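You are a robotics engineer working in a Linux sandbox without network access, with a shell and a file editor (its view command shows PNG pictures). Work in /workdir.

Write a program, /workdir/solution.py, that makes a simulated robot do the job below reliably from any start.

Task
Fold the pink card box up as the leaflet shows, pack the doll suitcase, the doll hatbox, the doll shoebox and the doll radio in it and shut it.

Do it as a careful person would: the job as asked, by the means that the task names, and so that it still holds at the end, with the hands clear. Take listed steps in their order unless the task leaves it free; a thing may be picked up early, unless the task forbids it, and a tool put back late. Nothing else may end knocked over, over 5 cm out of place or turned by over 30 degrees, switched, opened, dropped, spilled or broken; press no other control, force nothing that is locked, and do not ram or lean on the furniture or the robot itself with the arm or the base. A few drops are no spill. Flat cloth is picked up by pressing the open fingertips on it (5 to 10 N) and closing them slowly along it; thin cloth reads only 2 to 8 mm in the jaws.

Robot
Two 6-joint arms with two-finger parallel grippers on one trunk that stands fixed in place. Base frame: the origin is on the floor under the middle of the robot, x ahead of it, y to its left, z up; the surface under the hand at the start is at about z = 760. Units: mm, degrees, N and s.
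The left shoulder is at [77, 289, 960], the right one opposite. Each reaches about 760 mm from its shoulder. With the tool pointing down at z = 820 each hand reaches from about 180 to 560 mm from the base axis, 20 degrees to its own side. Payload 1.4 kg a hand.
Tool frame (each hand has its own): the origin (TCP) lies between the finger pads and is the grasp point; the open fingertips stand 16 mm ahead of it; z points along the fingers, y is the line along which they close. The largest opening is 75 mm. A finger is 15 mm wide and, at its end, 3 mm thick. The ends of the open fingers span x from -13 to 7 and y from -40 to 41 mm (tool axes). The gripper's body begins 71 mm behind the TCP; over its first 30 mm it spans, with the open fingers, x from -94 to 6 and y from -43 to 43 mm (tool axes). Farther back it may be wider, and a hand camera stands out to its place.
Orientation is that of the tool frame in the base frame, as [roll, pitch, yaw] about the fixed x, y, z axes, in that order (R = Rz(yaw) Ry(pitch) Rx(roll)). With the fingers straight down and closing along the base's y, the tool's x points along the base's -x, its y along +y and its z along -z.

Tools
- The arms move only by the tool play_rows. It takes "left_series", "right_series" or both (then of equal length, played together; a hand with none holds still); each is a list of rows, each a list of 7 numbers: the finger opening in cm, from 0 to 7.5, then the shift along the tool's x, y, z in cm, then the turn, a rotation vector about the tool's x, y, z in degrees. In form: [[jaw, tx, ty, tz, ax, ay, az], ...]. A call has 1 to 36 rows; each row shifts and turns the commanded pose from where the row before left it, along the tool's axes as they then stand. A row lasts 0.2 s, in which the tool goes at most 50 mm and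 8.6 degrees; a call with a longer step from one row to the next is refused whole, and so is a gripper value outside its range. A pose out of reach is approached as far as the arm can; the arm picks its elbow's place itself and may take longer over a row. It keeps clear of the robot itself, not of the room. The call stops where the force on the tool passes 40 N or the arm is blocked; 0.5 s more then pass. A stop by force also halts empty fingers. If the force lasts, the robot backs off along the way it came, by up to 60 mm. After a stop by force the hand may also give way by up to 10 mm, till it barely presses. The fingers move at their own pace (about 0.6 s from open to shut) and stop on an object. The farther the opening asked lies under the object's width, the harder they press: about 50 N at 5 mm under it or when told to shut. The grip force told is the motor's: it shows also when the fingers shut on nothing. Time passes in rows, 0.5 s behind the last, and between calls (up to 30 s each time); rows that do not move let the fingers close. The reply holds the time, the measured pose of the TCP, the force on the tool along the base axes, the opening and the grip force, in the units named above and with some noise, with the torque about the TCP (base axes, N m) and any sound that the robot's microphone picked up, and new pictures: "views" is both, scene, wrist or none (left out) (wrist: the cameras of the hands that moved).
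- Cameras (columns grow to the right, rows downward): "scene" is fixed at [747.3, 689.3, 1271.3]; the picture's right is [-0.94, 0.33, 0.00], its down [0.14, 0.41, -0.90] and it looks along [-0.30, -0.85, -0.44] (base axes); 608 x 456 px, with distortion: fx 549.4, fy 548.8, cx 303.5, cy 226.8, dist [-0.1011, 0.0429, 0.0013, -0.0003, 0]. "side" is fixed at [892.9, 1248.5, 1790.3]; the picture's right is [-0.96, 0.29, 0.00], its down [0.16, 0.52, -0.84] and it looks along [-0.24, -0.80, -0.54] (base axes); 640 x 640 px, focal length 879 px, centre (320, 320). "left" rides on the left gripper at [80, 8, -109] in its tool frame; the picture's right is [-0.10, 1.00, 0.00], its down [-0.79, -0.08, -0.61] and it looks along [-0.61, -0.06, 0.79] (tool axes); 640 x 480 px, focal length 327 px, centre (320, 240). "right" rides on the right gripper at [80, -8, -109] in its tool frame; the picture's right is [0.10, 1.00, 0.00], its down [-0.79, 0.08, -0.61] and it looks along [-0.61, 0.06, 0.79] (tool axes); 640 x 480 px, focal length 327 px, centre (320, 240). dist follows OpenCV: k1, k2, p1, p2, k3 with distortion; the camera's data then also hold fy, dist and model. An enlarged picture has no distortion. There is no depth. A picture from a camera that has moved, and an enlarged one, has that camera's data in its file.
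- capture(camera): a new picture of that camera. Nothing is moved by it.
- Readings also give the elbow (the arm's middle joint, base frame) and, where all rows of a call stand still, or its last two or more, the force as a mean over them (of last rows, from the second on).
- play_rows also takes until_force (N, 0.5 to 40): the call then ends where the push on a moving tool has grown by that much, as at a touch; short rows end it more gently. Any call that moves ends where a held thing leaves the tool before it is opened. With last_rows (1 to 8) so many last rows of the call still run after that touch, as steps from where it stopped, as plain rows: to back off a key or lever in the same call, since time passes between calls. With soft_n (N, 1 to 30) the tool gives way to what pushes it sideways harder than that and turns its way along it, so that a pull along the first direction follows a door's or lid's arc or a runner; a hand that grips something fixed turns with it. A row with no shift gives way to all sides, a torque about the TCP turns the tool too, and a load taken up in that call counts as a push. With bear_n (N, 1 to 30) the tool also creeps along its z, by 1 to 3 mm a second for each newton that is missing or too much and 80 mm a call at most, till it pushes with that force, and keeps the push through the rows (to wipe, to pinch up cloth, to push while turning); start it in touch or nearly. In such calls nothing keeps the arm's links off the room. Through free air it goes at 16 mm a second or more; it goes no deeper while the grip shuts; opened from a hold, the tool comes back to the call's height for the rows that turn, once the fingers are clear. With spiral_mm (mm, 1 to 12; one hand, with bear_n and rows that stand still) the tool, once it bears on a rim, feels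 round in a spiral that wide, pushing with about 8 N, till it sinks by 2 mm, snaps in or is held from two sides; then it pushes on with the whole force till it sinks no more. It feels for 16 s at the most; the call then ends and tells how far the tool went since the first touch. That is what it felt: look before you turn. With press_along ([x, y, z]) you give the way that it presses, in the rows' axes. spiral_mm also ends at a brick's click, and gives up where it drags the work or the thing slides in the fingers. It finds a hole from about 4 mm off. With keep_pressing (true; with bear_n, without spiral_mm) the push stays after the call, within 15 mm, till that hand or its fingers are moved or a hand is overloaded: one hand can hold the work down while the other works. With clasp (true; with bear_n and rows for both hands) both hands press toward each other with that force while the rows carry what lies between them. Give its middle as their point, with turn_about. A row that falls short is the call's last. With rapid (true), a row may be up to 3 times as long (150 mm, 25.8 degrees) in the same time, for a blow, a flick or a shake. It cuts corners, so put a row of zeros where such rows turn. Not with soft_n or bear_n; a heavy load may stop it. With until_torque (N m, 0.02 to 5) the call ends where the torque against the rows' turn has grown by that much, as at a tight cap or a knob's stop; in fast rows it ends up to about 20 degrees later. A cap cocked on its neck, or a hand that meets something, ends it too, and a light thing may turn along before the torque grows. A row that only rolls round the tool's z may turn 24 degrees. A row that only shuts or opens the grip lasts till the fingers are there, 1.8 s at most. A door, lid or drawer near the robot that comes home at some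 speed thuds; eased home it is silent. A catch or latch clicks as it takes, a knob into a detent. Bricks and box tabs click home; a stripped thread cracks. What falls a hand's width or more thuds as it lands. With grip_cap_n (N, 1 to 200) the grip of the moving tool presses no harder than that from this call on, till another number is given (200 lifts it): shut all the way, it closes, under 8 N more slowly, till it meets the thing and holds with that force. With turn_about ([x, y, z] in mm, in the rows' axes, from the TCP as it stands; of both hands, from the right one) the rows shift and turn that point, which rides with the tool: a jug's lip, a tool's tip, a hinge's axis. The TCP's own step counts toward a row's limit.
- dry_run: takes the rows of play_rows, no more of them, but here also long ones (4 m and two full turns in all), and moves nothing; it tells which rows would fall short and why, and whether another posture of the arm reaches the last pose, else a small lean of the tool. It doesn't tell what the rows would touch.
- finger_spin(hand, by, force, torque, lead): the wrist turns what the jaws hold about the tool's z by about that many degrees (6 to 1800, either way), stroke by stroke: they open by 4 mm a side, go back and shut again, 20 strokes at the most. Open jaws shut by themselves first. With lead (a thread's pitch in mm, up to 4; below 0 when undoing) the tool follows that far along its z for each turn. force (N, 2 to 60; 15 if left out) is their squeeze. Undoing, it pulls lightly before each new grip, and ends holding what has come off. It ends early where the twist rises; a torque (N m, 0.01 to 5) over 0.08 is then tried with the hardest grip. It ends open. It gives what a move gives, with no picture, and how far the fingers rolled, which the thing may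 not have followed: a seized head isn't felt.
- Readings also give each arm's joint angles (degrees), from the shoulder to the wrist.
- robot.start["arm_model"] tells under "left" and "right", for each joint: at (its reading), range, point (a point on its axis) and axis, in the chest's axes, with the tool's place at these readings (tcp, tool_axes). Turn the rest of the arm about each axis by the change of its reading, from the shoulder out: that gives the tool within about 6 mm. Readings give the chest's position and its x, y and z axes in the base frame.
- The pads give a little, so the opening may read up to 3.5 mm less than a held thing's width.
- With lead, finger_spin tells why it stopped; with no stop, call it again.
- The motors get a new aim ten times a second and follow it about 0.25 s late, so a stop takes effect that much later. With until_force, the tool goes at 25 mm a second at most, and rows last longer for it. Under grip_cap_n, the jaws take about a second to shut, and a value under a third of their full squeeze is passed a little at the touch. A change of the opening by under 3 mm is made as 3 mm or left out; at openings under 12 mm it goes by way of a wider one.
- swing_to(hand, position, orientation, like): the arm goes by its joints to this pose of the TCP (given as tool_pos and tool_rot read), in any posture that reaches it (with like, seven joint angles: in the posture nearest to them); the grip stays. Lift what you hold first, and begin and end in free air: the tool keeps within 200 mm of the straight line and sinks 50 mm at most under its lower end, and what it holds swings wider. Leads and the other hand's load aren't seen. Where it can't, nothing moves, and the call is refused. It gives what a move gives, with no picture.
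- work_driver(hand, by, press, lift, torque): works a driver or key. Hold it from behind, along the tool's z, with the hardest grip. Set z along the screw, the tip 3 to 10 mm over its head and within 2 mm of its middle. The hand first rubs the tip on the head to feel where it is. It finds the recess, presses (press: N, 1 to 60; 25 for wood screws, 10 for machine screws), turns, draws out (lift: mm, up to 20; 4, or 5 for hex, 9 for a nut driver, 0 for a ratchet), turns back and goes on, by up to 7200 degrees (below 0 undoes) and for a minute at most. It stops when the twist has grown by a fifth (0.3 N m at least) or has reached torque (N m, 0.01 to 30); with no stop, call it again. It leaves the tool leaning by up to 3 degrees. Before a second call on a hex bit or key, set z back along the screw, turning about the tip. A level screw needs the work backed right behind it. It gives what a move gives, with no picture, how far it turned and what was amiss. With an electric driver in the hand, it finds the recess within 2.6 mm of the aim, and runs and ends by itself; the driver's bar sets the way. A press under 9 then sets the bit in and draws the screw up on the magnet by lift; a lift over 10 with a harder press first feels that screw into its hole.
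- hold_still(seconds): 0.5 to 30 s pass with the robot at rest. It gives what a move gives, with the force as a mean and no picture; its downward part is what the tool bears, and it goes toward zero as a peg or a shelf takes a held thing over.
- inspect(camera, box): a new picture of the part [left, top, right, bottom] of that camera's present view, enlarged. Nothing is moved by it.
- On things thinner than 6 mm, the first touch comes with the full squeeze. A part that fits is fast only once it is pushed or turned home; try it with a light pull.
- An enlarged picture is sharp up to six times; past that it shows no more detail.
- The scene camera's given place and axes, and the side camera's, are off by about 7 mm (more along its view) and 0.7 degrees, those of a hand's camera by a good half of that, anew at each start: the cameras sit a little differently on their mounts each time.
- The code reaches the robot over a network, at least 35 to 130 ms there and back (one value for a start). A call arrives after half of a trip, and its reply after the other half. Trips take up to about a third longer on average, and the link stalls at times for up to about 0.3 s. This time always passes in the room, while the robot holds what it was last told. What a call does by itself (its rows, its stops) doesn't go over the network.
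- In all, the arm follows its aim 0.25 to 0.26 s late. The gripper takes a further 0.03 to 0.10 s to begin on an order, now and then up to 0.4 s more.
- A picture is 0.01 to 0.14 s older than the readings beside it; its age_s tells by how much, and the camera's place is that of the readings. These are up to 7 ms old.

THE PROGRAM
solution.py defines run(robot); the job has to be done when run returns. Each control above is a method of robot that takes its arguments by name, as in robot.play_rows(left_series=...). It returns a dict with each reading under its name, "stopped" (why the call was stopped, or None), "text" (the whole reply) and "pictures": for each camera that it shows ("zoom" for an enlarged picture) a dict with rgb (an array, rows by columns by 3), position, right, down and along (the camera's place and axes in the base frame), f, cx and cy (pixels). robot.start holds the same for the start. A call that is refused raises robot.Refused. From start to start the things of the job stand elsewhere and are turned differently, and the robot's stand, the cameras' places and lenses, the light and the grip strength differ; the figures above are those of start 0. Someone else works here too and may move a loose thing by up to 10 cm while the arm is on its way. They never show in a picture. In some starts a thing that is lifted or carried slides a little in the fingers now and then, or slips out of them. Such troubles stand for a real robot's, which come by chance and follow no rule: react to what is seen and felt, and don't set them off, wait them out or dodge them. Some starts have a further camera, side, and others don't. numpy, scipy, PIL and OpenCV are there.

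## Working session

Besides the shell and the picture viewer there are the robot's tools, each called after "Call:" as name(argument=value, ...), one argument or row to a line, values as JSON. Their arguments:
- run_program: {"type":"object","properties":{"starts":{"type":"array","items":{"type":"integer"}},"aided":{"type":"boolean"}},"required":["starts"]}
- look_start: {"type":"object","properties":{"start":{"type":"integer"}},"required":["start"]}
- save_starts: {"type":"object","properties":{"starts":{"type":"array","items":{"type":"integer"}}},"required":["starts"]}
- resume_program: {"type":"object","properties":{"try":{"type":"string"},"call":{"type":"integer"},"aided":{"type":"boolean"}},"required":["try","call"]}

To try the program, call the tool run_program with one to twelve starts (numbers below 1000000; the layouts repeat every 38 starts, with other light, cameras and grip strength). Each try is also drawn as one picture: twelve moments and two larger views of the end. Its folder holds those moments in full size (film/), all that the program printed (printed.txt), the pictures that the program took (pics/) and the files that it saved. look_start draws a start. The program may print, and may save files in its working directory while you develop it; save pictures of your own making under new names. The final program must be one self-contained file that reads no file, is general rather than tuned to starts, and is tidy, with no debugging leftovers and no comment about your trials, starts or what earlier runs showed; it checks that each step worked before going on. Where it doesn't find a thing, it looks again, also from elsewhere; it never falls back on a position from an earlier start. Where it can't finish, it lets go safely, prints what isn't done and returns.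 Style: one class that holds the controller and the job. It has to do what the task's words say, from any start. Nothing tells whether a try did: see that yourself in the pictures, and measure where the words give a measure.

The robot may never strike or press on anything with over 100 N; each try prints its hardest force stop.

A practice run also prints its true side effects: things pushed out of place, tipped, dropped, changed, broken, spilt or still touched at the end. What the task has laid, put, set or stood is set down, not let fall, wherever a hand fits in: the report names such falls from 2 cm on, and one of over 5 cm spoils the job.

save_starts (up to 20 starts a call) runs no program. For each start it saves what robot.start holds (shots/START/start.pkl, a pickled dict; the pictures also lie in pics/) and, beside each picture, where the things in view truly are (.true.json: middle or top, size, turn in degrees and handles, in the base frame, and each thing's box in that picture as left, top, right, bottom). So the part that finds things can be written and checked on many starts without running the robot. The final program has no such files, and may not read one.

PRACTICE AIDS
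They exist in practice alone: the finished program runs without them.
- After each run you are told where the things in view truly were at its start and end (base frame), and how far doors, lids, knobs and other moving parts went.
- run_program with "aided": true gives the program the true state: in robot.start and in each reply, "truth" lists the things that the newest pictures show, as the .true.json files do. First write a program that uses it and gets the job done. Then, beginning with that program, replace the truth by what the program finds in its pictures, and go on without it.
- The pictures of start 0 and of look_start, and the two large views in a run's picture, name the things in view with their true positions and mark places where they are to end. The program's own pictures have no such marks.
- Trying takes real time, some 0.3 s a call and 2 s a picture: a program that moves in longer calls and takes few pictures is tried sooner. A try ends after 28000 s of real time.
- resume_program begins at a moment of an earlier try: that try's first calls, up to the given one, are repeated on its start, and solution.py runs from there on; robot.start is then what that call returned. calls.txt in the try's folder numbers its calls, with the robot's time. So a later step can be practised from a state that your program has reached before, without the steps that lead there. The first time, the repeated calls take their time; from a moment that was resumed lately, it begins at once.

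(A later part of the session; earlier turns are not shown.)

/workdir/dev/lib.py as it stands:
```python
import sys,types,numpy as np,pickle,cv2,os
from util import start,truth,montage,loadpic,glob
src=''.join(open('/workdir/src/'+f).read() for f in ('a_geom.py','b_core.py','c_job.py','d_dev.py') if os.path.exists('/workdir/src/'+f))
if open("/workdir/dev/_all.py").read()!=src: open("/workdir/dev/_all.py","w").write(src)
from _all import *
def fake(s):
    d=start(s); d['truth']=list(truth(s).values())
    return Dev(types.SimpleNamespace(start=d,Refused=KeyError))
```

```bash
cd /workdir/runs && cat > ../dev/st.sh <<'E'
#!/bin/bash
# steps really taken, with sim time
for d in /workdir/runs/$1_start*; do echo -n "${d##*start}: "; awk '/STEP/{n=$2 substr($3,1,1); new=1} /slide from/{printf "SL%s ", $NF; new=0} /chose/&&new{printf "%s ", n; new=0} /item /&&new{printf "%s ", substr(n,1,4); new=0} /TROUBLE/{printf "!%s_%s_%s ", $3,$4,$5} match($0,/t=[0-9]+/){t=substr($0,RSTART+2,RLENGTH-2)+0; if(int(t/400)>k){k=int(t/400); printf "[%d] ", t}}' $d/log.txt | tr ' ' '\n' | uniq -c | awk '{printf "%s%s ", $2, ($1>1? "*" $1 : "")}'; echo; done
E
chmod +x ../dev/st.sh; ../dev/st.sh 079
```

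```text
0: sideLa !left_arm_would sideL sideRa sideR [410] rearL rearR earL earR rearL fronta SL4 frontw [802] wingLa wingRa SL20 wingL wingR flapa flap [1200] wingL SL19 SL4 backw suitcase hatbox !fingers_missed_the hatbox shoebox radio [1612] SL2 lid 
12: sideLa sideL sideRa sideR rearL [405] rearR earL earR fronta frontw wingRa SL15 wingR [801] wingLa flapa flap SL7 wingL 
17: sideLa sideL SL3 sideRa SL1 [405] sideR rearL rearR !right_arm_was earL SL1 earR fronta frontw wingRa [808] SL15 wingR flapa flap SL1 wingLa wingL [1234] SL17 !box_has_no backw suitcase hatbox [1604] shoebox radio SL18 lid [2001] 
22: sideLa sideRa sideR sideLa sideL [400] rearL rearR earL earR rearL rearR earR rearL fronta SL8 [801] frontw wingLa wingL SL11 wingRa wingR flapa [1207] wingL SL5 flap SL16 backw [1609] suitcase hatbox shoebox hatbox radio*3 [2000] 
25: sideLa sideL sideRa sideR [402] rearL rearR earL earR rearL*3 fronta frontw [805] SL16 wingRa wingR flapa wingLa wingL SL14 [1234] flap backw*2 suitcase hatbox shoebox [1602] radio lid 
28: sideLa sideL sideRa sideR [402] rearL rearR earL earR fronta frontw wingLa wingRa [802] SL17 wingL wingR flapa !box_isn't_as 
3: sideLa sideL sideRa sideR rearR earL [413] earR rearR SL8 rearL fronta SL7 frontw wingRa [801] SL15 wingLa wingL flapa !box_isn't_as wingR flapa SL1 flap SL14 [1200] backw suitcase hatbox shoebox radio lid [1601] 
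35: sideLa sideL sideRa sideR rearL [406] rearR earL earR fronta SL2 frontw wingLa wingRa [804] SL19 wingL wingR flapa flap SL18 backw suitcase [1203] hatbox shoebox radio lid 
4: sideLa sideL sideRa sideR [406] rearL rearR earL earR fronta frontw wingLa wingRa [800] wingL SL17 wingR flapa flap wingL SL19 [1238] SL4 backw suitcase hatbox shoebox radio [1602] SL5 lid !right_arm_would flap !box_isn't_as [2000] 
9: sideLa*4 sideL [412] SL4 sideRa sideR rearL rearR earL earR rearL earL fronta [800] frontw wingLa wingRa wingR SL19 wingL flapa [1202] flap SL20 backw suitcase hatbox shoebox radio SL4*2 lid [1615] !right_arm_would 
```

```bash
cd /workdir/runs && for s in 0 35; do echo "== $s"; awk '/STEP lid/{c=1} c' 079_start$s/log.txt | grep -v "miss \|STEP\|ADVANCE" | sed -e 's/  */ /g' -e 's/t=[0-9/]*$//' | cut -c1-150 | tail -48; done
```

```text
== 0
1261 l lead tip [ 6.5 -29.7 67. ] err [ 0.7 34.5 27.1] F [0.7 1.5 1.6] w 0.0 back=88 lid=84 
1263 l tuck_flap tip [ 3.7 -37.3 66.1] err [-2.1 34.9 32.4] F [ 0.7 -0. 2.1] w 0.0 
1265 r stand tip [14.4 45.9 52.3] err [ 8.7 10. -15.8] F [ 1.1 5.7 16.8] w 74.4 back=90 lid=84 flap=95 
 stand 84 [15.6 68.6 49.8] [11.7 -6.9 58. ]
1267 l lead tip [ -1. -40.1 84.4] err [-4.4 2.7 13.3] F [-0.8 1.3 -1.4] w 0.0 
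1269 l lead tip [ 1.4 -42.1 78.3] err [-5.5 2.9 15.2] F [-0.4 -0.6 0.3] w 0.0 
1271 l lead tip [ 2.2 -42.3 74.3] err [-6.3 3.3 17. ] F [-0.2 0.4 1. ] w 0.0 
1273 l tuck_flap tip [ 5.6 -94.9 106.8] err [ 2.7 -2. 0.3] F [ 0.7 -0. -1.1] w 0.0 
1275 r stand tip [12.5 47.6 52.3] err [ 6.8 11.7 -15.8] F [-0.1 -1.5 9.1] w 74.4 
 stand 84 [13.7 70.2 49.9] [ 9.5 -5.3 57.9]
 look 69 n3 q34 off [ 1.5 -1.6 0.8] flap:76/95 rearL:95/90 
1280 r stand tip [13. 53. 60.1] err [ 7.3 13.5 -17.7] F [-1.7 -0.7 2.8] w 74.4 back=86 flap=92 
 stand 65 [14.3 73.7 50.6] [ 9.9 4.7 82.1]
 look 70 n3 q35 off [ 1.4 -1.5 0.8] flap:76/92 rearL:95/90 
 chose left q [ 33.1 32.8 105.1 -3.6 63.3 3.9] lean 49 at [ 5.9 -92.7 85.3] hold None 0s
 look 71 n3 q31 off [ 1.4 -1.5 0.8] flap:76/92 rearR:94/90 rearL:95/89 
1290 l lead tip [ 4.7 -87.2 73.5] err [ 2.6 -2.2 2.7] F [-0.2 0.8 0.9] w 0.0 
1292 l lead tip [ 1.7 -85.3 71.2] err [ 1.5 -2. 2.5] F [ 1.2 -0.3 0.6] w 0.0 lid=83 
1294 l tuck_flap tip [ 3.1 -65.9 74.2] err [1. 7.2 5.8] F [-0.4 -0.2 -1. ] w 0.0 
1296 l tuck_flap tip [ 4.5 -53.5 76.5] err [ 2.3 14.4 12.6] F [ 1.6 -0.9 1.3] w 0.0 
1298 r stand tip [14.5 52.6 59.1] err [ 8.8 13.1 -18.7] F [-1.3 3.1 8.5] w 74.4 
 stand 66 [15.9 73.3 49.6] [11.4 4.3 81.1]
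1300 l tuck_flap tip [ 6.1 -39.9 75.7] err [ 4. 22.1 15.2] F [1.2 0. 1.4] w 0.0 
1302 l tuck_flap tip [ 2.8 -30.9 78.1] err [ 0.6 24.6 20. ] F [ 3.3 -0.6 0.6] w 0.0 
1304 l tuck_flap tip [ 5.2 -23.2 75.3] err [ 3.1 25.6 18.6] F [ 4. -1.6 0.6] w 0.0 
1306 l lead tip [ 5.6 -22.4 75.3] err [ 3.4 26.4 18.6] F [-0.9 -0.4 0.1] w 0.0 
1308 l lead tip [ 4.4 -27.6 70.8] err [ 5. 29.2 22.1] F [ 2.5 -0.4 1.1] w 0.0 
1310 l lead tip [ 1.5 -34.5 63.8] err [ 3.8 30.3 23.1] F [-0. 0.3 1. ] w 0.0 lid=86 flap=91 
1312 l tuck_flap tip [ -3.9 -43.4 65.3] err [-2.1 29.3 28.3] F [0.4 0.1 1. ] w 0.0 
1314 r stand tip [15.2 45.2 52.1] err [ 9.5 9.3 -16. ] F [ 1.5 5.8 17.2] w 74.4 back=90 lid=83 flap=95 
 stand 84 [16.4 67.9 49.6] [12.4 -7.6 58. ]
1316 l lead tip [ -8.9 -46.3 82.2] err [-5. 1.6 11.9] F [ 0.7 0.8 -1. ] w 0.0 
1318 l lead tip [ -4.7 -47.1 75.3] err [-4.8 2.2 13. ] F [-0.7 0.1 0.9] w 0.0 
1320 l lead tip [ -5.5 -46.9 75. ] err [-6.2 3. 16.7] F [ 0.5 -0.1 0.7] w 0.0 
1322 l tuck_flap tip [ -3. -100. 106.5] err [ 1.4 -1.8 0.9] F [-0.5 0.3 -1.9] w 0.0 box [ 404. -116. 153.] 
1324 r stand tip [13.8 46.6 52.7] err [ 8.1 10.7 -15.4] F [1.1 0.4 8.3] w 74.4 
 stand 84 [15.1 69.2 50.3] [10.9 -6.2 58.4]
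 look 72 n3 q30 ['flap'] off [ 1.8 -1.9 0.9] flap:80/95 rearL:95/90 
 vantage ['flap']
 look 73 n4 q36 ['flap'] off [ 1.8 -1.8 0.9] flap:82/95 rearL:95/90 
 vantage ['flap']
1335 r stand tip [14.7 45.8 51.1] err [ 9. 10.5 -9.9] F [ 1.7 4.1 12.9] w 73.6 lid=92 flap=88 
 stand 96 [16.1 68.4 53.5] [11.5 -7. 45.6]
1337 r shut_lid tip [ 8.1 35.1 96.3] err [ 0.4 4.3 -5.8] F [-0.3 1.1 -0.9] w 74.4 back=88 lid=94 flap=86 
 look 74 n4 q38 off [ 1.7 -1.6 0.8] back:87/88 lid:91/94 rearL:95/90 
 look 75 n4 q33 off [ 1.7 -1.6 0.8] back:87/88 lid:91/94 rearL:95/90 
 RESYNC right [-0.9 -2.7 3.8 -2. -0.3 -0.8] [0.6, 0.2, 0.4]
 RESYNC None [ 0. -0.1 0.4 -0.2 -0.1 -0.1] [0.7, 0.6, 0.3]
== 35
 chose right q [-24.2 45.2 80.5 64.4 36.2 -71.4] lean 54 at [ 24.5 245.9 91.3] hold (array([-18.1, -76.9, 63.6]), 47) 1s
 look 51 n4 q50 off [ 0.1 -0.4 -0. ] 
979 l lead tip [-22.2 -69.4 60.4] err [ 0.7 -2.7 0.4] F [ 0.2 -0.5 1.8] w 0.0 
981 l pin tip [-20. -74.5 43.4] err [ 3.5 -10.1 -6.5] F [ 0.1 -1.7 13.2] w 0.0 
983 r shut_lid tip [ 17. 234.5 77.8] err [-3.2 -2.5 0.2] F [ 0.9 -1.5 1.1] w 0.0 
987 r shut_lid tip [19.2 7.4 96.3] err [-1.1 -5.1 -3.6] F [-0.6 0.3 1.9] w 0.0 back=91 lid=55 rearR=93 
989 r shut_lid tip [19.5 2.4 88. ] err [-0.8 -2.7 -3.2] F [ 1.3 -1.4 1.1] w 73.6 lid=62 
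 look 52 n3 q47 off [-0.3 -0.2 -0.3] 
994 r lead tip [19.6 1.2 89.2] err [-0.8 -4. -2. ] F [ 1.2 -0.2 1.7] w 73.6 
996 r lead tip [19.4 4.1 91.5] err [-1.7 -4.3 -1.3] F [-0.8 -1.1 0.1] w 73.6 lid=59 
998 r stand tip [ 3.7 46.7 62.2] err [ 2. -4.1 -3.5] F [ 3.3 3.2 12.9] w 73.1 lid=62 
 stand 62 [-4.5 65.5 52.4] [22.9 2.7 85.1]
1000 l shut_lid tip [ -22.7 -118.3 76.9] err [ 0.3 -1.6 0.9] F [-0.1 1.2 -1.1] w 0.0 
 look 53 n3 q45 off [-0.2 -0.2 -0.3] 
 chose left q [ 47.8 17.8 120.1 13.3 91.9 93.4] lean 30 at [ -3.9 -101.3 96.7] hold None 0s
 look 54 n3 q43 off [-0. -0.6 -0.2] 
1012 l lead tip [ 2.1 -93.3 85.8] err [ 2.6 -1. 2.9] F [-0.2 -1.4 0.4] w 0.0 
1014 l lead tip [ -1.7 -90.4 85. ] err [1. 1.2 4.4] F [ 0.7 -0. 0.8] w 0.0 
1016 l lead tip [ 0.9 -94.3 81.1] err [ 2.6 -1.1 2.2] F [-1.8 2.7 -1.2] w 0.0 
1018 l tuck_flap tip [ 0.5 -78.9 84.3] err [1. 1.5 3.9] F [-1.5 -0.6 -0.4] w 0.0 flap=62 
1020 l tuck_flap tip [ 0.1 -70.5 75.9] err [0.7 4.3 4.5] F [-1.4 -3.2 -0.8] w 0.0 flap=79 
1022 r stand tip [ 5.2 45.5 61.4] err [ 3.5 -5.3 -4.4] F [ 1.8 4.3 14.2] w 73.1 
 stand 62 [-3. 64.2 51.3] [24.3 1.8 84.8]
1024 l tuck_flap tip [ 0. -61.3 70.9] err [0.6 5.9 6.8] F [ 0.3 -6.8 -0.2] w 0.0 flap=94 
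1026 l tuck_flap tip [ -0.2 -51.1 66.6] err [0.4 6.9 7.5] F [-0.6 -4.5 -1.7] w 0.0 flap=111 
1028 l tuck_flap tip [ -0.3 -37. 67.3] err [ 0.3 10.8 10.7] F [-0.5 -4.4 -1.5] w 0.0 flap=131 
1030 l lead tip [ -0.3 -36.8 68.2] err [ 0.2 11. 11.6] F [ 0.6 -2.9 -1.2] w 0.0 
1032 l lead tip [ -2.2 -35.7 67.4] err [-1.4 20.1 18. ] F [-0.7 0.6 0. ] w 0.0 flap=133 
1034 l lead tip [ -1.6 -38.7 66.1] err [-2.1 25.1 23.3] F [-0.9 0.9 1.6] w 0.0 flap=129 
1036 l tuck_flap tip [ -1.8 -40.2 66.4] err [-3.2 30.9 29.1] F [-1.1 0.3 -1.5] w 0.0 flap=127 
1038 r stand tip [ 8.8 40. 50.4] err [ 7.1 -7.3 -6.2] F [-1.2 4.4 16.6] w 73.6 lid=80 flap=121 rearR=94 
 stand 80 [ 0.4 60.9 46.6] [28.4 -8.6 59.2]
1040 l lead tip [ 0.9 -59.2 74. ] err [0.1 1.9 8. ] F [-0.8 1.2 -1.4] w 0.0 lid=81 flap=97 
1042 l lead tip [ 0.4 -52.4 74.9] err [-0.4 10.2 15.3] F [-0.4 0. 1.7] w 0.0 
1044 l lead tip [ 1.3 -59.1 67.6] err [ 0.2 10.5 15.1] F [0.5 1.5 1.6] w 0.0 lid=82 box [ 365. -132. -151.] 
1046 l tuck_flap tip [ 2.9 -110.3 96.5] err [ 2.1 -0.8 1.1] F [-0.3 2.7 -0.2] w 0.0 
1048 r stand tip [ 5.4 41.8 52. ] err [ 3.7 -5.6 -4.5] F [ 1.6 -0.8 10.9] w 73.4 rearR=93 
 stand 81 [-3.1 62.7 48.8] [25.4 -7. 59.5]
 look 55 n3 q38 ['flap'] off [ 0. -0.7 -0.2] flap:96/96 
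 vantage ['flap']
 look 56 n4 q42 ['flap'] off [ 0. -0.7 -0.1] flap:95/96 
 vantage ['flap']
1059 r stand tip [ 6.2 41.9 46.9] err [ 4.5 -4.9 -3. ] F [ 1.1 2.7 16.4] w 73.4 lid=92 flap=88 
 stand 93 [-2.4 63. 48.1] [26.3 -7.3 44.1]
1061 r shut_lid tip [ 3.7 23.8 101.1] err [-3.8 -2. 0.8] F [ 0.4 0.1 -1.4] w 73.6 back=87 lid=91 rearR=91 rearL=91 
 look 57 n4 q45 off [ 0. -0.7 -0.1] back:87/87 lid:91/91 rearL:96/91 
 look 58 n4 q42 off [ 0.1 -0.7 -0.1] back:87/87 lid:92/91 rearL:96/91 
```

```bash
cd /workdir/runs && cat > ../dev/sh.sh <<'E'
#!/bin/bash
# sh.sh RUN START 'pattern' before after [nth]
f=$(ls -d /workdir/runs/$1_start$2)/log.txt; n=$(grep -n "$3" $f | sed -n "${6:-1}p" | cut -d: -f1)
sed -n "$((n-$4>0?n-$4:1)),$((n+$5))p" $f | grep -v "miss \|ADVANCE" | uniq | sed -e 's/  */ /g' -e 's/t=\([0-9]*\)\/[0-9]*$/t\1/' -e 's/\[ /[/g' -e 's/\.[0-9]\b//g' -e 's/\. / /g' -e 's/\.\]/]/g' -e 's/array//' | cut -c1-${W:-170}
E
chmod +x ../dev/sh.sh; ../dev/sh.sh 079 28 TROUBLE 34 10; echo; ../dev/sh.sh 079 4 TROUBLE 4 50
```

```text
606 l pin tip [37 227 -6] err [-7 7 -8] F [5 -1 23] w 0 t888
608 r fold_flat tip [-131 194 1] err [-1 -5 2 ] F [-2 1 20] w 60 t890
610 r fold_flat tip [-133 195 10] err [-45 -4 -15] F [-10 0 2] w 31 wingL=22 t895
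612 r squash tip [-126 195 5] err [-9 -0 -3] F [-5 1 0] w 31 wingL=14 t898
614 r squash tip [-126 195 2] err [-9 -0 -1] F [-8 3 5] w 31 wingL=10 t899
616 r squash tip [-126 195 2] err [-8 -0 0] F [-9 3 6 ] w 31 t900
618 r squash tip [-126 194 2] err [-8 -0 0] F [-10 3 1] w 31 t901
620 r squash tip [-125 195 2] err [-7 0 0] F [-9 4 0] w 31 t902
622 r squash tip [-125 195 3] err [-7 0 0] F [-10 2 0] w 31 t903
624 r fold_flat tip [-109 198 52] err [0 -2 -6] F [0 -0 -1] w 30 wingL=12 t909
 look 33 n3 q40 off [5 0 -0] wingL:12/12 
 STEP wingR
 chose right q [28 60 61 65 89 -83] lean 5 at [108 193 18] hold (([6, 217, 15]), 46) 3s
629 l unpin tip [44 221 31] err [0 1 -4] F [1 -3 -1] w 0 t916
 look 34 n4 q50 off [5 -0 -0] 
643 l lead tip [11 211 9] err [-1 3 -2] F [0 3 1] w 0 t944
645 l lead tip [12 207 12] err [-0 1 -1] F [-1 0 -0] w 0 t945
647 l pin tip [8 213 -8] err [-5 6 -11] F [-4 -2 22] w 0 t947
649 r fold_flat tip [133 196 2 ] err [2 -2 2] F [1 1 5] w 60 t949
651 r fold_flat tip [80 196 18] err [-6 -2 -8 ] F [5 -0 1] w 30 wingR=138 t955
653 r squash tip [66 194 7] err [-6 -2 -11] F [4 0 4] w 30 wingR=172 t956
655 r squash tip [67 194 6] err [1 0 -0] F [2 1 11 ] w 30 t958
657 r squash tip [66 195 5] err [-0 0 -1 ] F [1 -0 13] w 30 t959
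659 r fold_flat tip [110 195 53] err [0 -3 -5] F [-2 -0 -1] w 30 wingR=98 t963
 look 35 n3 q50 off [5 0 -0] wingR:99/98 
 STEP flap ajar
 chose right q [-16 27 116 38 90 52 ] lean 1 at [-96 21 35 ] hold (([4, 271, 19]), 16) 11s
664 l unpin tip [12 212 26] err [-0 5 -9] F [0 1 -1] w 0 lid=-2 box [450 -336 22] t971
 look 36 n4 q-26 off [-15 168 -179] back=-1 box [493 188 174]
TROUBLE the box isn't as it was
678 l withdraw tip [-111 -92 35] err [-0 -0 0] F [1 -0 0] w 0 t996
680 l withdraw tip [-120 -93 114] err [-2 1 -5] F [-0 0 -0] w 0 t999
682 r withdraw tip [-80 -363 59] err [4 -1 -1] F [-1 0 0] w 36 t1000
685 r withdraw tip [-80 -362 142 ] err [1 0 -2] F [0 0 -1] w 53 t1004
 look 37 n4 q-23 ['flap'] off [-15 168 -179] back:14/-1 flap:1/0 wingR:120/98 rearL:175/95 wingL:63/12 
 look 38 n8 q-22 ['flap'] off [-15 168 -179] back:18/-1 flap:120/0 rearR:3/93 wingR:104/98 rearL:175/95 wingL:57/12 
 RESYNC right [1 -0 3 -1 1 0] [-0, -1, -0]
 RESYNC None [0 -0 0 -0 0 0] [0, -1, -0]
 look 39 n14 q-19 ['flap'] off [-16 171 -179] back:18/-2 lid:5/-2 flap:1/0 rearR:3/93 wingR:104/98 rearL:175/95 wingL:63/12 
 look 40 n22 q-16 ['flap'] off [-16 165 -177] back:22/-2 flap:1/0 rearR:-0/93 rearL:175/95 wingL:67/12 

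1137 l lead tip [2 -34 61] err [-2 30 15] F [-2 1 1] w 0 lid=86 t1944
1139 l tuck_flap tip [3 -39 61] err [-2 33 17] F [-2 1 -0] w 0 t1946
1141 r stand tip [22 64 45] err [-0 -0 0] F [0 7 13] w 74 flap=18 box [399 -66 155] t1948
TROUBLE the right arm would fall short: row 6 (row 6: the arm would meet the other arm; short by 5 mm and 2 degrees; no clear posture reaches the last pose from here; it 
1143 l withdraw tip [3 -44 60] err [1 0 -0] F [1 -0 0] w 0 t1950
1145 l withdraw tip [3 -52 143] err [-0 -0 -1] F [0 0 -1] w 0 flap=17 rearR=94 rearL=94 t1954
1147 r withdraw tip [15 50 50] err [-2 1 1] F [0 -1 2] w 74 flap=18 t1955
1150 r withdraw tip [19 56 133] err [-0 3 -1] F [-0 -0 -1] w 74 back=80 lid=60 flap=28 rearR=91 box [400 -63 154] t1960
 look 65 n4 q37 off [1 -0 -0] back:79/80 lid:62/60 
 STEP flap
 chose right q [-7 12 142 18 87 18] lean 4 at [-1 269 17] hold (([-11, 134, 19]), 41) 1s
 RESYNC left [-1 -3 -2 -1 1 3 ] [-0, -1, 1]
 RESYNC None [-1 -3 -1 -2 1 3 ] [-0, -1, 1]
 look 66 n4 q-40 off [-17 -2 69] back:79/4 lid:62/92 flap:16/67 rearL:94/89 back=4 lid=92 flap=67 rearL=89 box [396 -144 114]
TROUBLE the box isn't as it was
1165 l withdraw tip [-11 64 95 ] err [-3 -1 2] F [0 -3 1] w 0 back=1 t1994
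1167 l withdraw tip [3 52 166] err [0 -0 -4] F [0 -0 -0] w 0 back=23 lid=65 flap=36 box [398 -142 114] t1998
1169 r withdraw tip [107 158 32] err [1 2 -0] F [-0 -0 1] w 59 lid=64 t2000
1172 r withdraw tip [109 162 117] err [0 2 -0] F [0 -0 -0] w 75 back=25 lid=54 box [399 -136 113] t2005
 look 67 n4 q-34 off [-23 -2 69] back:83/25 lid:67/54 flap:16/36 rearL:94/89 
 look 68 n8 q-22 off [-8 -28 90] back:92/25 lid:91/50 flap:16/36 rearL:94/89 lid=50 box [380 -116 99]
 look 69 n14 q-21 off [-22 5 90] back:87/21 lid:97/50 flap:16/36 rearL:94/89 back=21
 look 70 n22 q-20 off [-23 -2 89] back:93/21 lid:95/50 flap:15/36 rearL:94/89 
 look 71 n4 q-16 off [-22 -2 90 ] back:96/21 lid:96/50 flap:15/36 rearL:94/89 
 look 72 n8 q-7 off [-26 14 90] back:92/21 lid:94/50 flap:15/36 rearL:94/89 
 look 73 n14 q-7 off [-21 8 90] back:92/21 lid:94/50 flap:15/36 rearL:94/89 
 look 74 n22 q-8 off [-26 16 90 ] back:91/21 lid:95/50 flap:15/36 rearL:94/89 
 look 75 n4 q-10 off [-25 17 90] back:91/21 lid:95/50 flap:15/36 rearL:94/89 
 look 76 n8 q-11 off [-25 18 90] back:91/21 lid:95/50 flap:14/36 rearL:94/89 
 look 77 n14 q-11 off [-20 0 90] back:90/21 lid:99/50 flap:16/36 rearL:94/89 
 look 78 n22 q-10 off [-21 8 90] back:89/21 lid:97/50 flap:16/36 rearL:94/89 
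 look 79 n4 q-11 off [-22 12 90] back:91/21 lid:96/50 flap:16/36 rearL:94/89 
 look 80 n8 q-8 off [-26 19 90] back:89/21 lid:97/50 flap:16/36 rearL:94/89 
 look 81 n14 q-10 off [-21 2 89] back:89/21 lid:97/50 flap:16/36 rearL:94/89 
 look 82 n22 q-11 off [-21 3 90 ] back:88/21 lid:99/50 flap:16/36 rearL:94/89 
 look 83 n4 q-17 off [-20 3 90] back:93/21 lid:98/50 flap:16/36 rearL:94/89 
 look 84 n8 q-7 off [-21 12 90 ] back:90/21 lid:99/50 flap:16/36 rearL:94/89 
 look 85 n14 q-6 off [-20 12 90 ] back:90/21 lid:99/50 flap:16/36 rearL:94/89 
 look 86 n22 q-9 off [-21 8 90 ] back:87/21 lid:99/50 flap:16/36 rearL:94/89 
 look 87 n4 q-4 off [-24 18 90] back:87/21 lid:99/50 flap:16/36 rearL:94/89 
 look 88 n8 q-9 off [-23 12 90] back:87/21 lid:99/50 flap:16/36 rearL:94/89 
 look 89 n14 q-6 off [-23 10 90] back:88/21 lid:99/50 flap:17/36 rearL:94/89 
 look 90 n22 q-8 off [-22 11 90 ] back:90/21 lid:99/50 flap:16/36 rearL:94/89 
 look 91 n4 q-13 off [-23 9 90] back:90/21 lid:99/50 flap:16/36 rearL:94/89 
 look 92 n8 q-10 off [-26 10 93] back:89/21 lid:99/50 flap:16/36 rearL:94/89 
 look 93 n14 q-10 off [-20 2 90] back:88/21 lid:101/50 flap:17/36 rearL:94/89 
 look 94 n22 q-11 off [-21 0 90 ] back:89/21 lid:101/50 flap:17/36 rearL:94/89 
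 look 95 n4 q-11 off [-23 10 90] back:89/21 lid:101/50 flap:17/36 rearL:94/89 
 look 96 n8 q-8 off [-23 7 90] back:89/21 lid:101/50 flap:17/36 rearL:94/89 
 look 97 n14 q-12 off [-22 11 90] back:89/21 lid:100/50 flap:17/36 rearL:94/89 
 look 98 n22 q-12 off [-21 0 90 ] back:90/21 lid:101/50 flap:17/36 rearL:94/89 
 look 99 n4 q-17 off [-20 1 90] back:91/21 lid:101/50 flap:17/36 rearL:94/89 
 look 100 n8 q-14 off [-20 1 90] back:91/21 lid:101/50 flap:17/36 rearL:94/89 
```

```bash
cd /workdir/runs && ../dev/sh.sh 079 4 TROUBLE 62 0 | grep -v "^ stand"; sed -n 660,678p 079_start28/calls.txt | tr '\n' ';'; ls 079_start28/film | tr '\n' ' '; cd ../dev; python lk.py 079 28 36 | head -1
```

```text
1053 l lead tip [-15 -42 73] err [-6 3 9] F [0 0 -0] w 0 flap=16 rearR=99 rearL=99 t1841
1055 l tuck_flap tip [-15 -93 105] err [0 -0 -0] F [-0 0 -1] w 0 flap=13 t1845
1057 r stand tip [20 63 49] err [28 32 -17 ] F [1 1 8] w 74 flap=12 t1846
 look 59 n3 q44 off [1 -0 0] flap:16/12 rearR:93/99 rearL:94/99 
1062 r stand tip [16 63 49] err [24 28 -27] F [0 -0 -0] w 74 back=86 lid=79 flap=28 rearR=92 rearL=91 t1852
 look 60 n3 q35 off [1 -0 0] lid:73/79 flap:37/28 
 chose left q [28 19 121 -0 79 90] lean 37 at [6 -104 105] hold None 0s
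 look 61 n3 q30 off [1 -0 0] lid:73/79 flap:37/28 
1072 l lead tip [-0 -95 95] err [0 -0 0] F [-0 -0 1] w 0 t1871
1074 l tuck_flap tip [-0 -73 98] err [1 10 5] F [2 -0 1 ] w 0 t1873
1076 l tuck_flap tip [5 -54 87] err [6 25 6] F [-0 -0 0] w 0 rearL=90 t1875
1078 r stand tip [19 63 46 ] err [27 28 -30] F [0 -0 1] w 74 lid=81 rearR=90 t1877
1080 l tuck_flap tip [2 -43 83] err [4 28 13] F [-0 0 1] w 0 t1879
1082 l tuck_flap tip [-0 -32 78] err [1 28 16] F [1 -0 1 ] w 0 lid=82 t1881
1084 l tuck_flap tip [-0 -18 75] err [0 29 16] F [0 -0 1] w 0 t1883
1086 l lead tip [-1 -19 76] err [0 28 17] F [-0 1 0] w 0 t1884
1088 l lead tip [-3 -26 70] err [-1 29 20] F [-0 0 1] w 0 back=88 lid=84 t1886
1090 l lead tip [-2 -32 63] err [-1 31 21] F [-0 0 1] w 0 back=90 lid=85 t1888
1092 l tuck_flap tip [-7 -39 67] err [-7 32 29] F [-0 0 1] w 0 t1890
1094 r stand tip [23 68 49] err [31 37 -17] F [0 10 17] w 73 lid=87 flap=12 rearR=94 t1893
1096 l lead tip [-12 -42 83] err [-5 2 12] F [-0 -0 -1] w 0 flap=10 rearR=98 t1895
1098 l lead tip [-10 -42 78] err [-8 4 15 ] F [-0 -0 0] w 0 rearR=100 t1897
1100 l lead tip [-7 -45 73] err [-8 3 15] F [1 0 0] w 0 t1899
1102 l tuck_flap tip [-7 -95 106] err [0 -0 -0] F [0 1 -1] w 0 rearL=100 t1902
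1104 r stand tip [22 70 50] err [29 38 -16] F [1 2 10] w 74 t1903
 look 62 n3 q40 off [1 -0 0 ] flap:6/10 rearR:93/100 rearL:94/100 
1109 r stand tip [18 68 46] err [25 33 -30] F [0 -0 0] w 74 back=89 lid=77 flap=26 rearR=93 rearL=93 box [395 -74 155] t1910
 look 63 n3 q36 off [1 -0 0 ] 
 chose left q [27 45 66 64 76 80 ] lean 10 at [2 -105 115] hold None 0s
 look 64 n3 q32 off [1 0 0] 
1119 l lead tip [4 -96 102] err [0 -0 1] F [0 0 0] w 0 t1927
1121 l tuck_flap tip [4 -73 104] err [0 10 4] F [3 -0 0] w 0 t1929
1123 l tuck_flap tip [7 -57 89] err [3 25 4] F [-1 0 -0] w 0 t1931
1125 r stand tip [20 67 42] err [27 32 -34 ] F [0 0 1] w 74 back=88 lid=82 t1933
1127 l tuck_flap tip [6 -45 80] err [3 28 8] F [3 -0 -0] w 0 t1935
1129 l tuck_flap tip [2 -33 77 ] err [-1 29 14] F [-0 0 1] w 0 t1937
1131 l tuck_flap tip [2 -19 73] err [-1 28 15] F [2 -0 -0] w 0 t1939
1133 l lead tip [2 -19 72] err [-1 28 14] F [-1 -0 0] w 0 t1940
1135 l lead tip [2 -26 64] err [-2 30 14] F [1 1 1] w 0 back=91 lid=84 t1942
1137 l lead tip [2 -34 61] err [-2 30 15] F [-2 1 1] w 0 lid=86 t1944
1139 l tuck_flap tip [3 -39 61] err [-2 33 17] F [-2 1 -0] w 0 t1946
1141 r stand tip [22 64 45] err [-0 -0 0] F [0 7 13] w 74 flap=18 box [399 -66 155] t1948
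TROUBLE the right arm would fall short: row 6 (row 6: the arm would meet the other arm; short by 5 mm and 2 degrees; no clear posture reaches the last pose from here; it 
660 963.5 s inspect;661 963.6 s inspect;662 963.7 s capture;663 968.3 s dry_run;664 971.1 s play_rows;665 971.4 s dry_run;666 977.6 s play_rows;667 977.8 s dry_run;668 983.4 s play_rows;669 983.5 s dry_run;670 986.9 s play_rows;671 987.1 s dry_run;672 991.9 s play_rows;673 992.0 s inspect;674 992.1 s inspect;675 992.3 s capture;676 992.4 s capture;677 994.7 s dry_run;678 995.5 s play_rows;00_0s.png 01_141s.png 02_277s.png 03_668s.png 04_1024s.png 05_1324s.png 06_1645s.png 07_2046s.png 08_2212s.png 09_2448s.png 10_2624s.png 11_2802s.png ['arrange', 'set_ajar'] [] true [ 0. 90. 82. 97. -1. -2.  0. 92. 90. 93. 98. 91. 90. 95. 12.] sd [2.1 2.1 0.1]
```

View /workdir/m1.png

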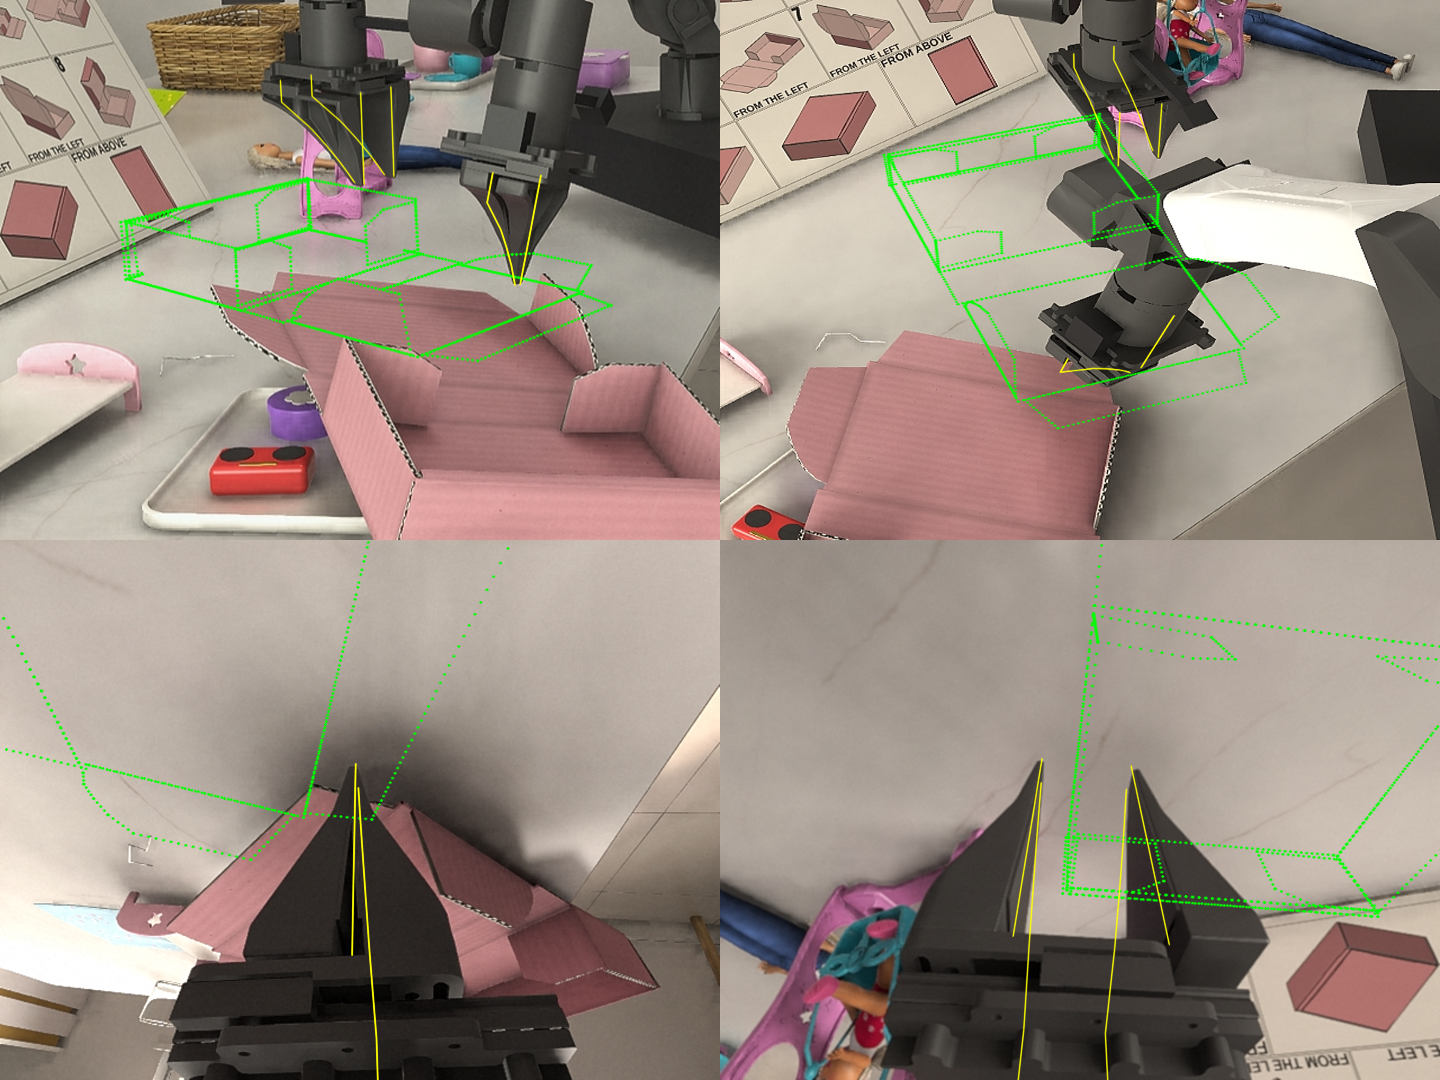

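```bash
cd /workdir/src && wc -l *.py | tail -30; ls /workdir/dev; cat mk.sh; cat e19.py
```

```text
  1013 c_job.py
   134 d_dev.py
    15 e1.py
    10 e10.py
     6 e11.py
    16 e12.py
     8 e13.py
    39 e14.py
    27 e15.py
    14 e16.py
     6 e17.py
    15 e18.py
     4 e19.py
    43 e2.py
    23 e20.py
    13 e21.py
     5 e22.py
    34 e23.py
    25 e24.py
    43 e25.py
    41 e26.py
    37 e27.py
    28 e3.py
    30 e4.py
    16 e5.py
    16 e6.py
    13 e7.py
    15 e8.py
     6 e9.py
  3154 total
_all.py
a_geom_old13.py
a_geom_old14.py
ang.py
b_core_old1.py
b_core_old11.py
b_core_old12.py
b_core_old13.py
b_core_old14.py
b_core_old5.py
base0.py
base1.py
c_job_old.py
c_job_old10.py
c_job_old11.py
c_job_old12.py
c_job_old13.py
c_job_old14.py
c_job_old2.py
c_job_old3.py
c_job_old4.py
c_job_old5.py
c_job_old6.py
c_job_old9.py
cal_009_start25.pkl
cal_009_start34.pkl
ch1.py
ch2.py
ch3.py
ch4.py
d_dev_old1.py
e1.py
e2.py
e3.py
e4.py
ed.py
ev.py
foldcal.py
foldcal2.py
kin.py
lg.py
lib.py
lk.py
maps
maps.py
mem.py
mis.py
mkmaps.py
mkmaps2.py
mont.py
mosaic.png
o.txt
o1.py
o2.py
o3.py
o4.py
off.py
off_old.py
offall.sh
offsum.py
p1.py
p2.py
p3.py
p4.py
pk.py
qa.py
qe.py
qs.py
real
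sh.sh
sp.py
spe.py
st.py
st.sh
st2.py
st3.py
sv.py
t1.py
t10.py
t11.py
t12.py
t2.py
t20.py
t21.py
t22.py
t23.py
t3.py
t30.py
t31.py
t32.py
t33.py
t34.py
t35.py
t36.py
t37.py
t38.py
t39.py
t4.py
t40.py
t41.py
t42.py
t43.py
t44.py
t45.py
t46.py
t47.py
t48.py
t49.py
t5.py
t50.py
t51.py
t52.py
t53.py
t54.py
t55.py
t56.py
t57.py
t58.py
t59.py
t6.py
t60.py
t61.py
t62.py
t63.py
t64.py
t65.py
t66.py
t67.py
t68.py
t69.py
t7.py
t70.py
t71.py
t72.py
t73.py
t8.py
t9.py
tie.py
tl.py
tm.py
tv.py
tw.py
upd.py
upd2.py
upds.py
upds2.py
util.py
vis.py
#!/bin/bash
cd /workdir/src; cat a_geom.py b_core.py $( [ -f c_job.py ] && echo c_job.py ) d_dev.py "$@" > /workdir/solution.py; python -c "import ast;ast.parse(open('/workdir/solution.py').read())"


def run(robot):
    Dev(robot).go()
```

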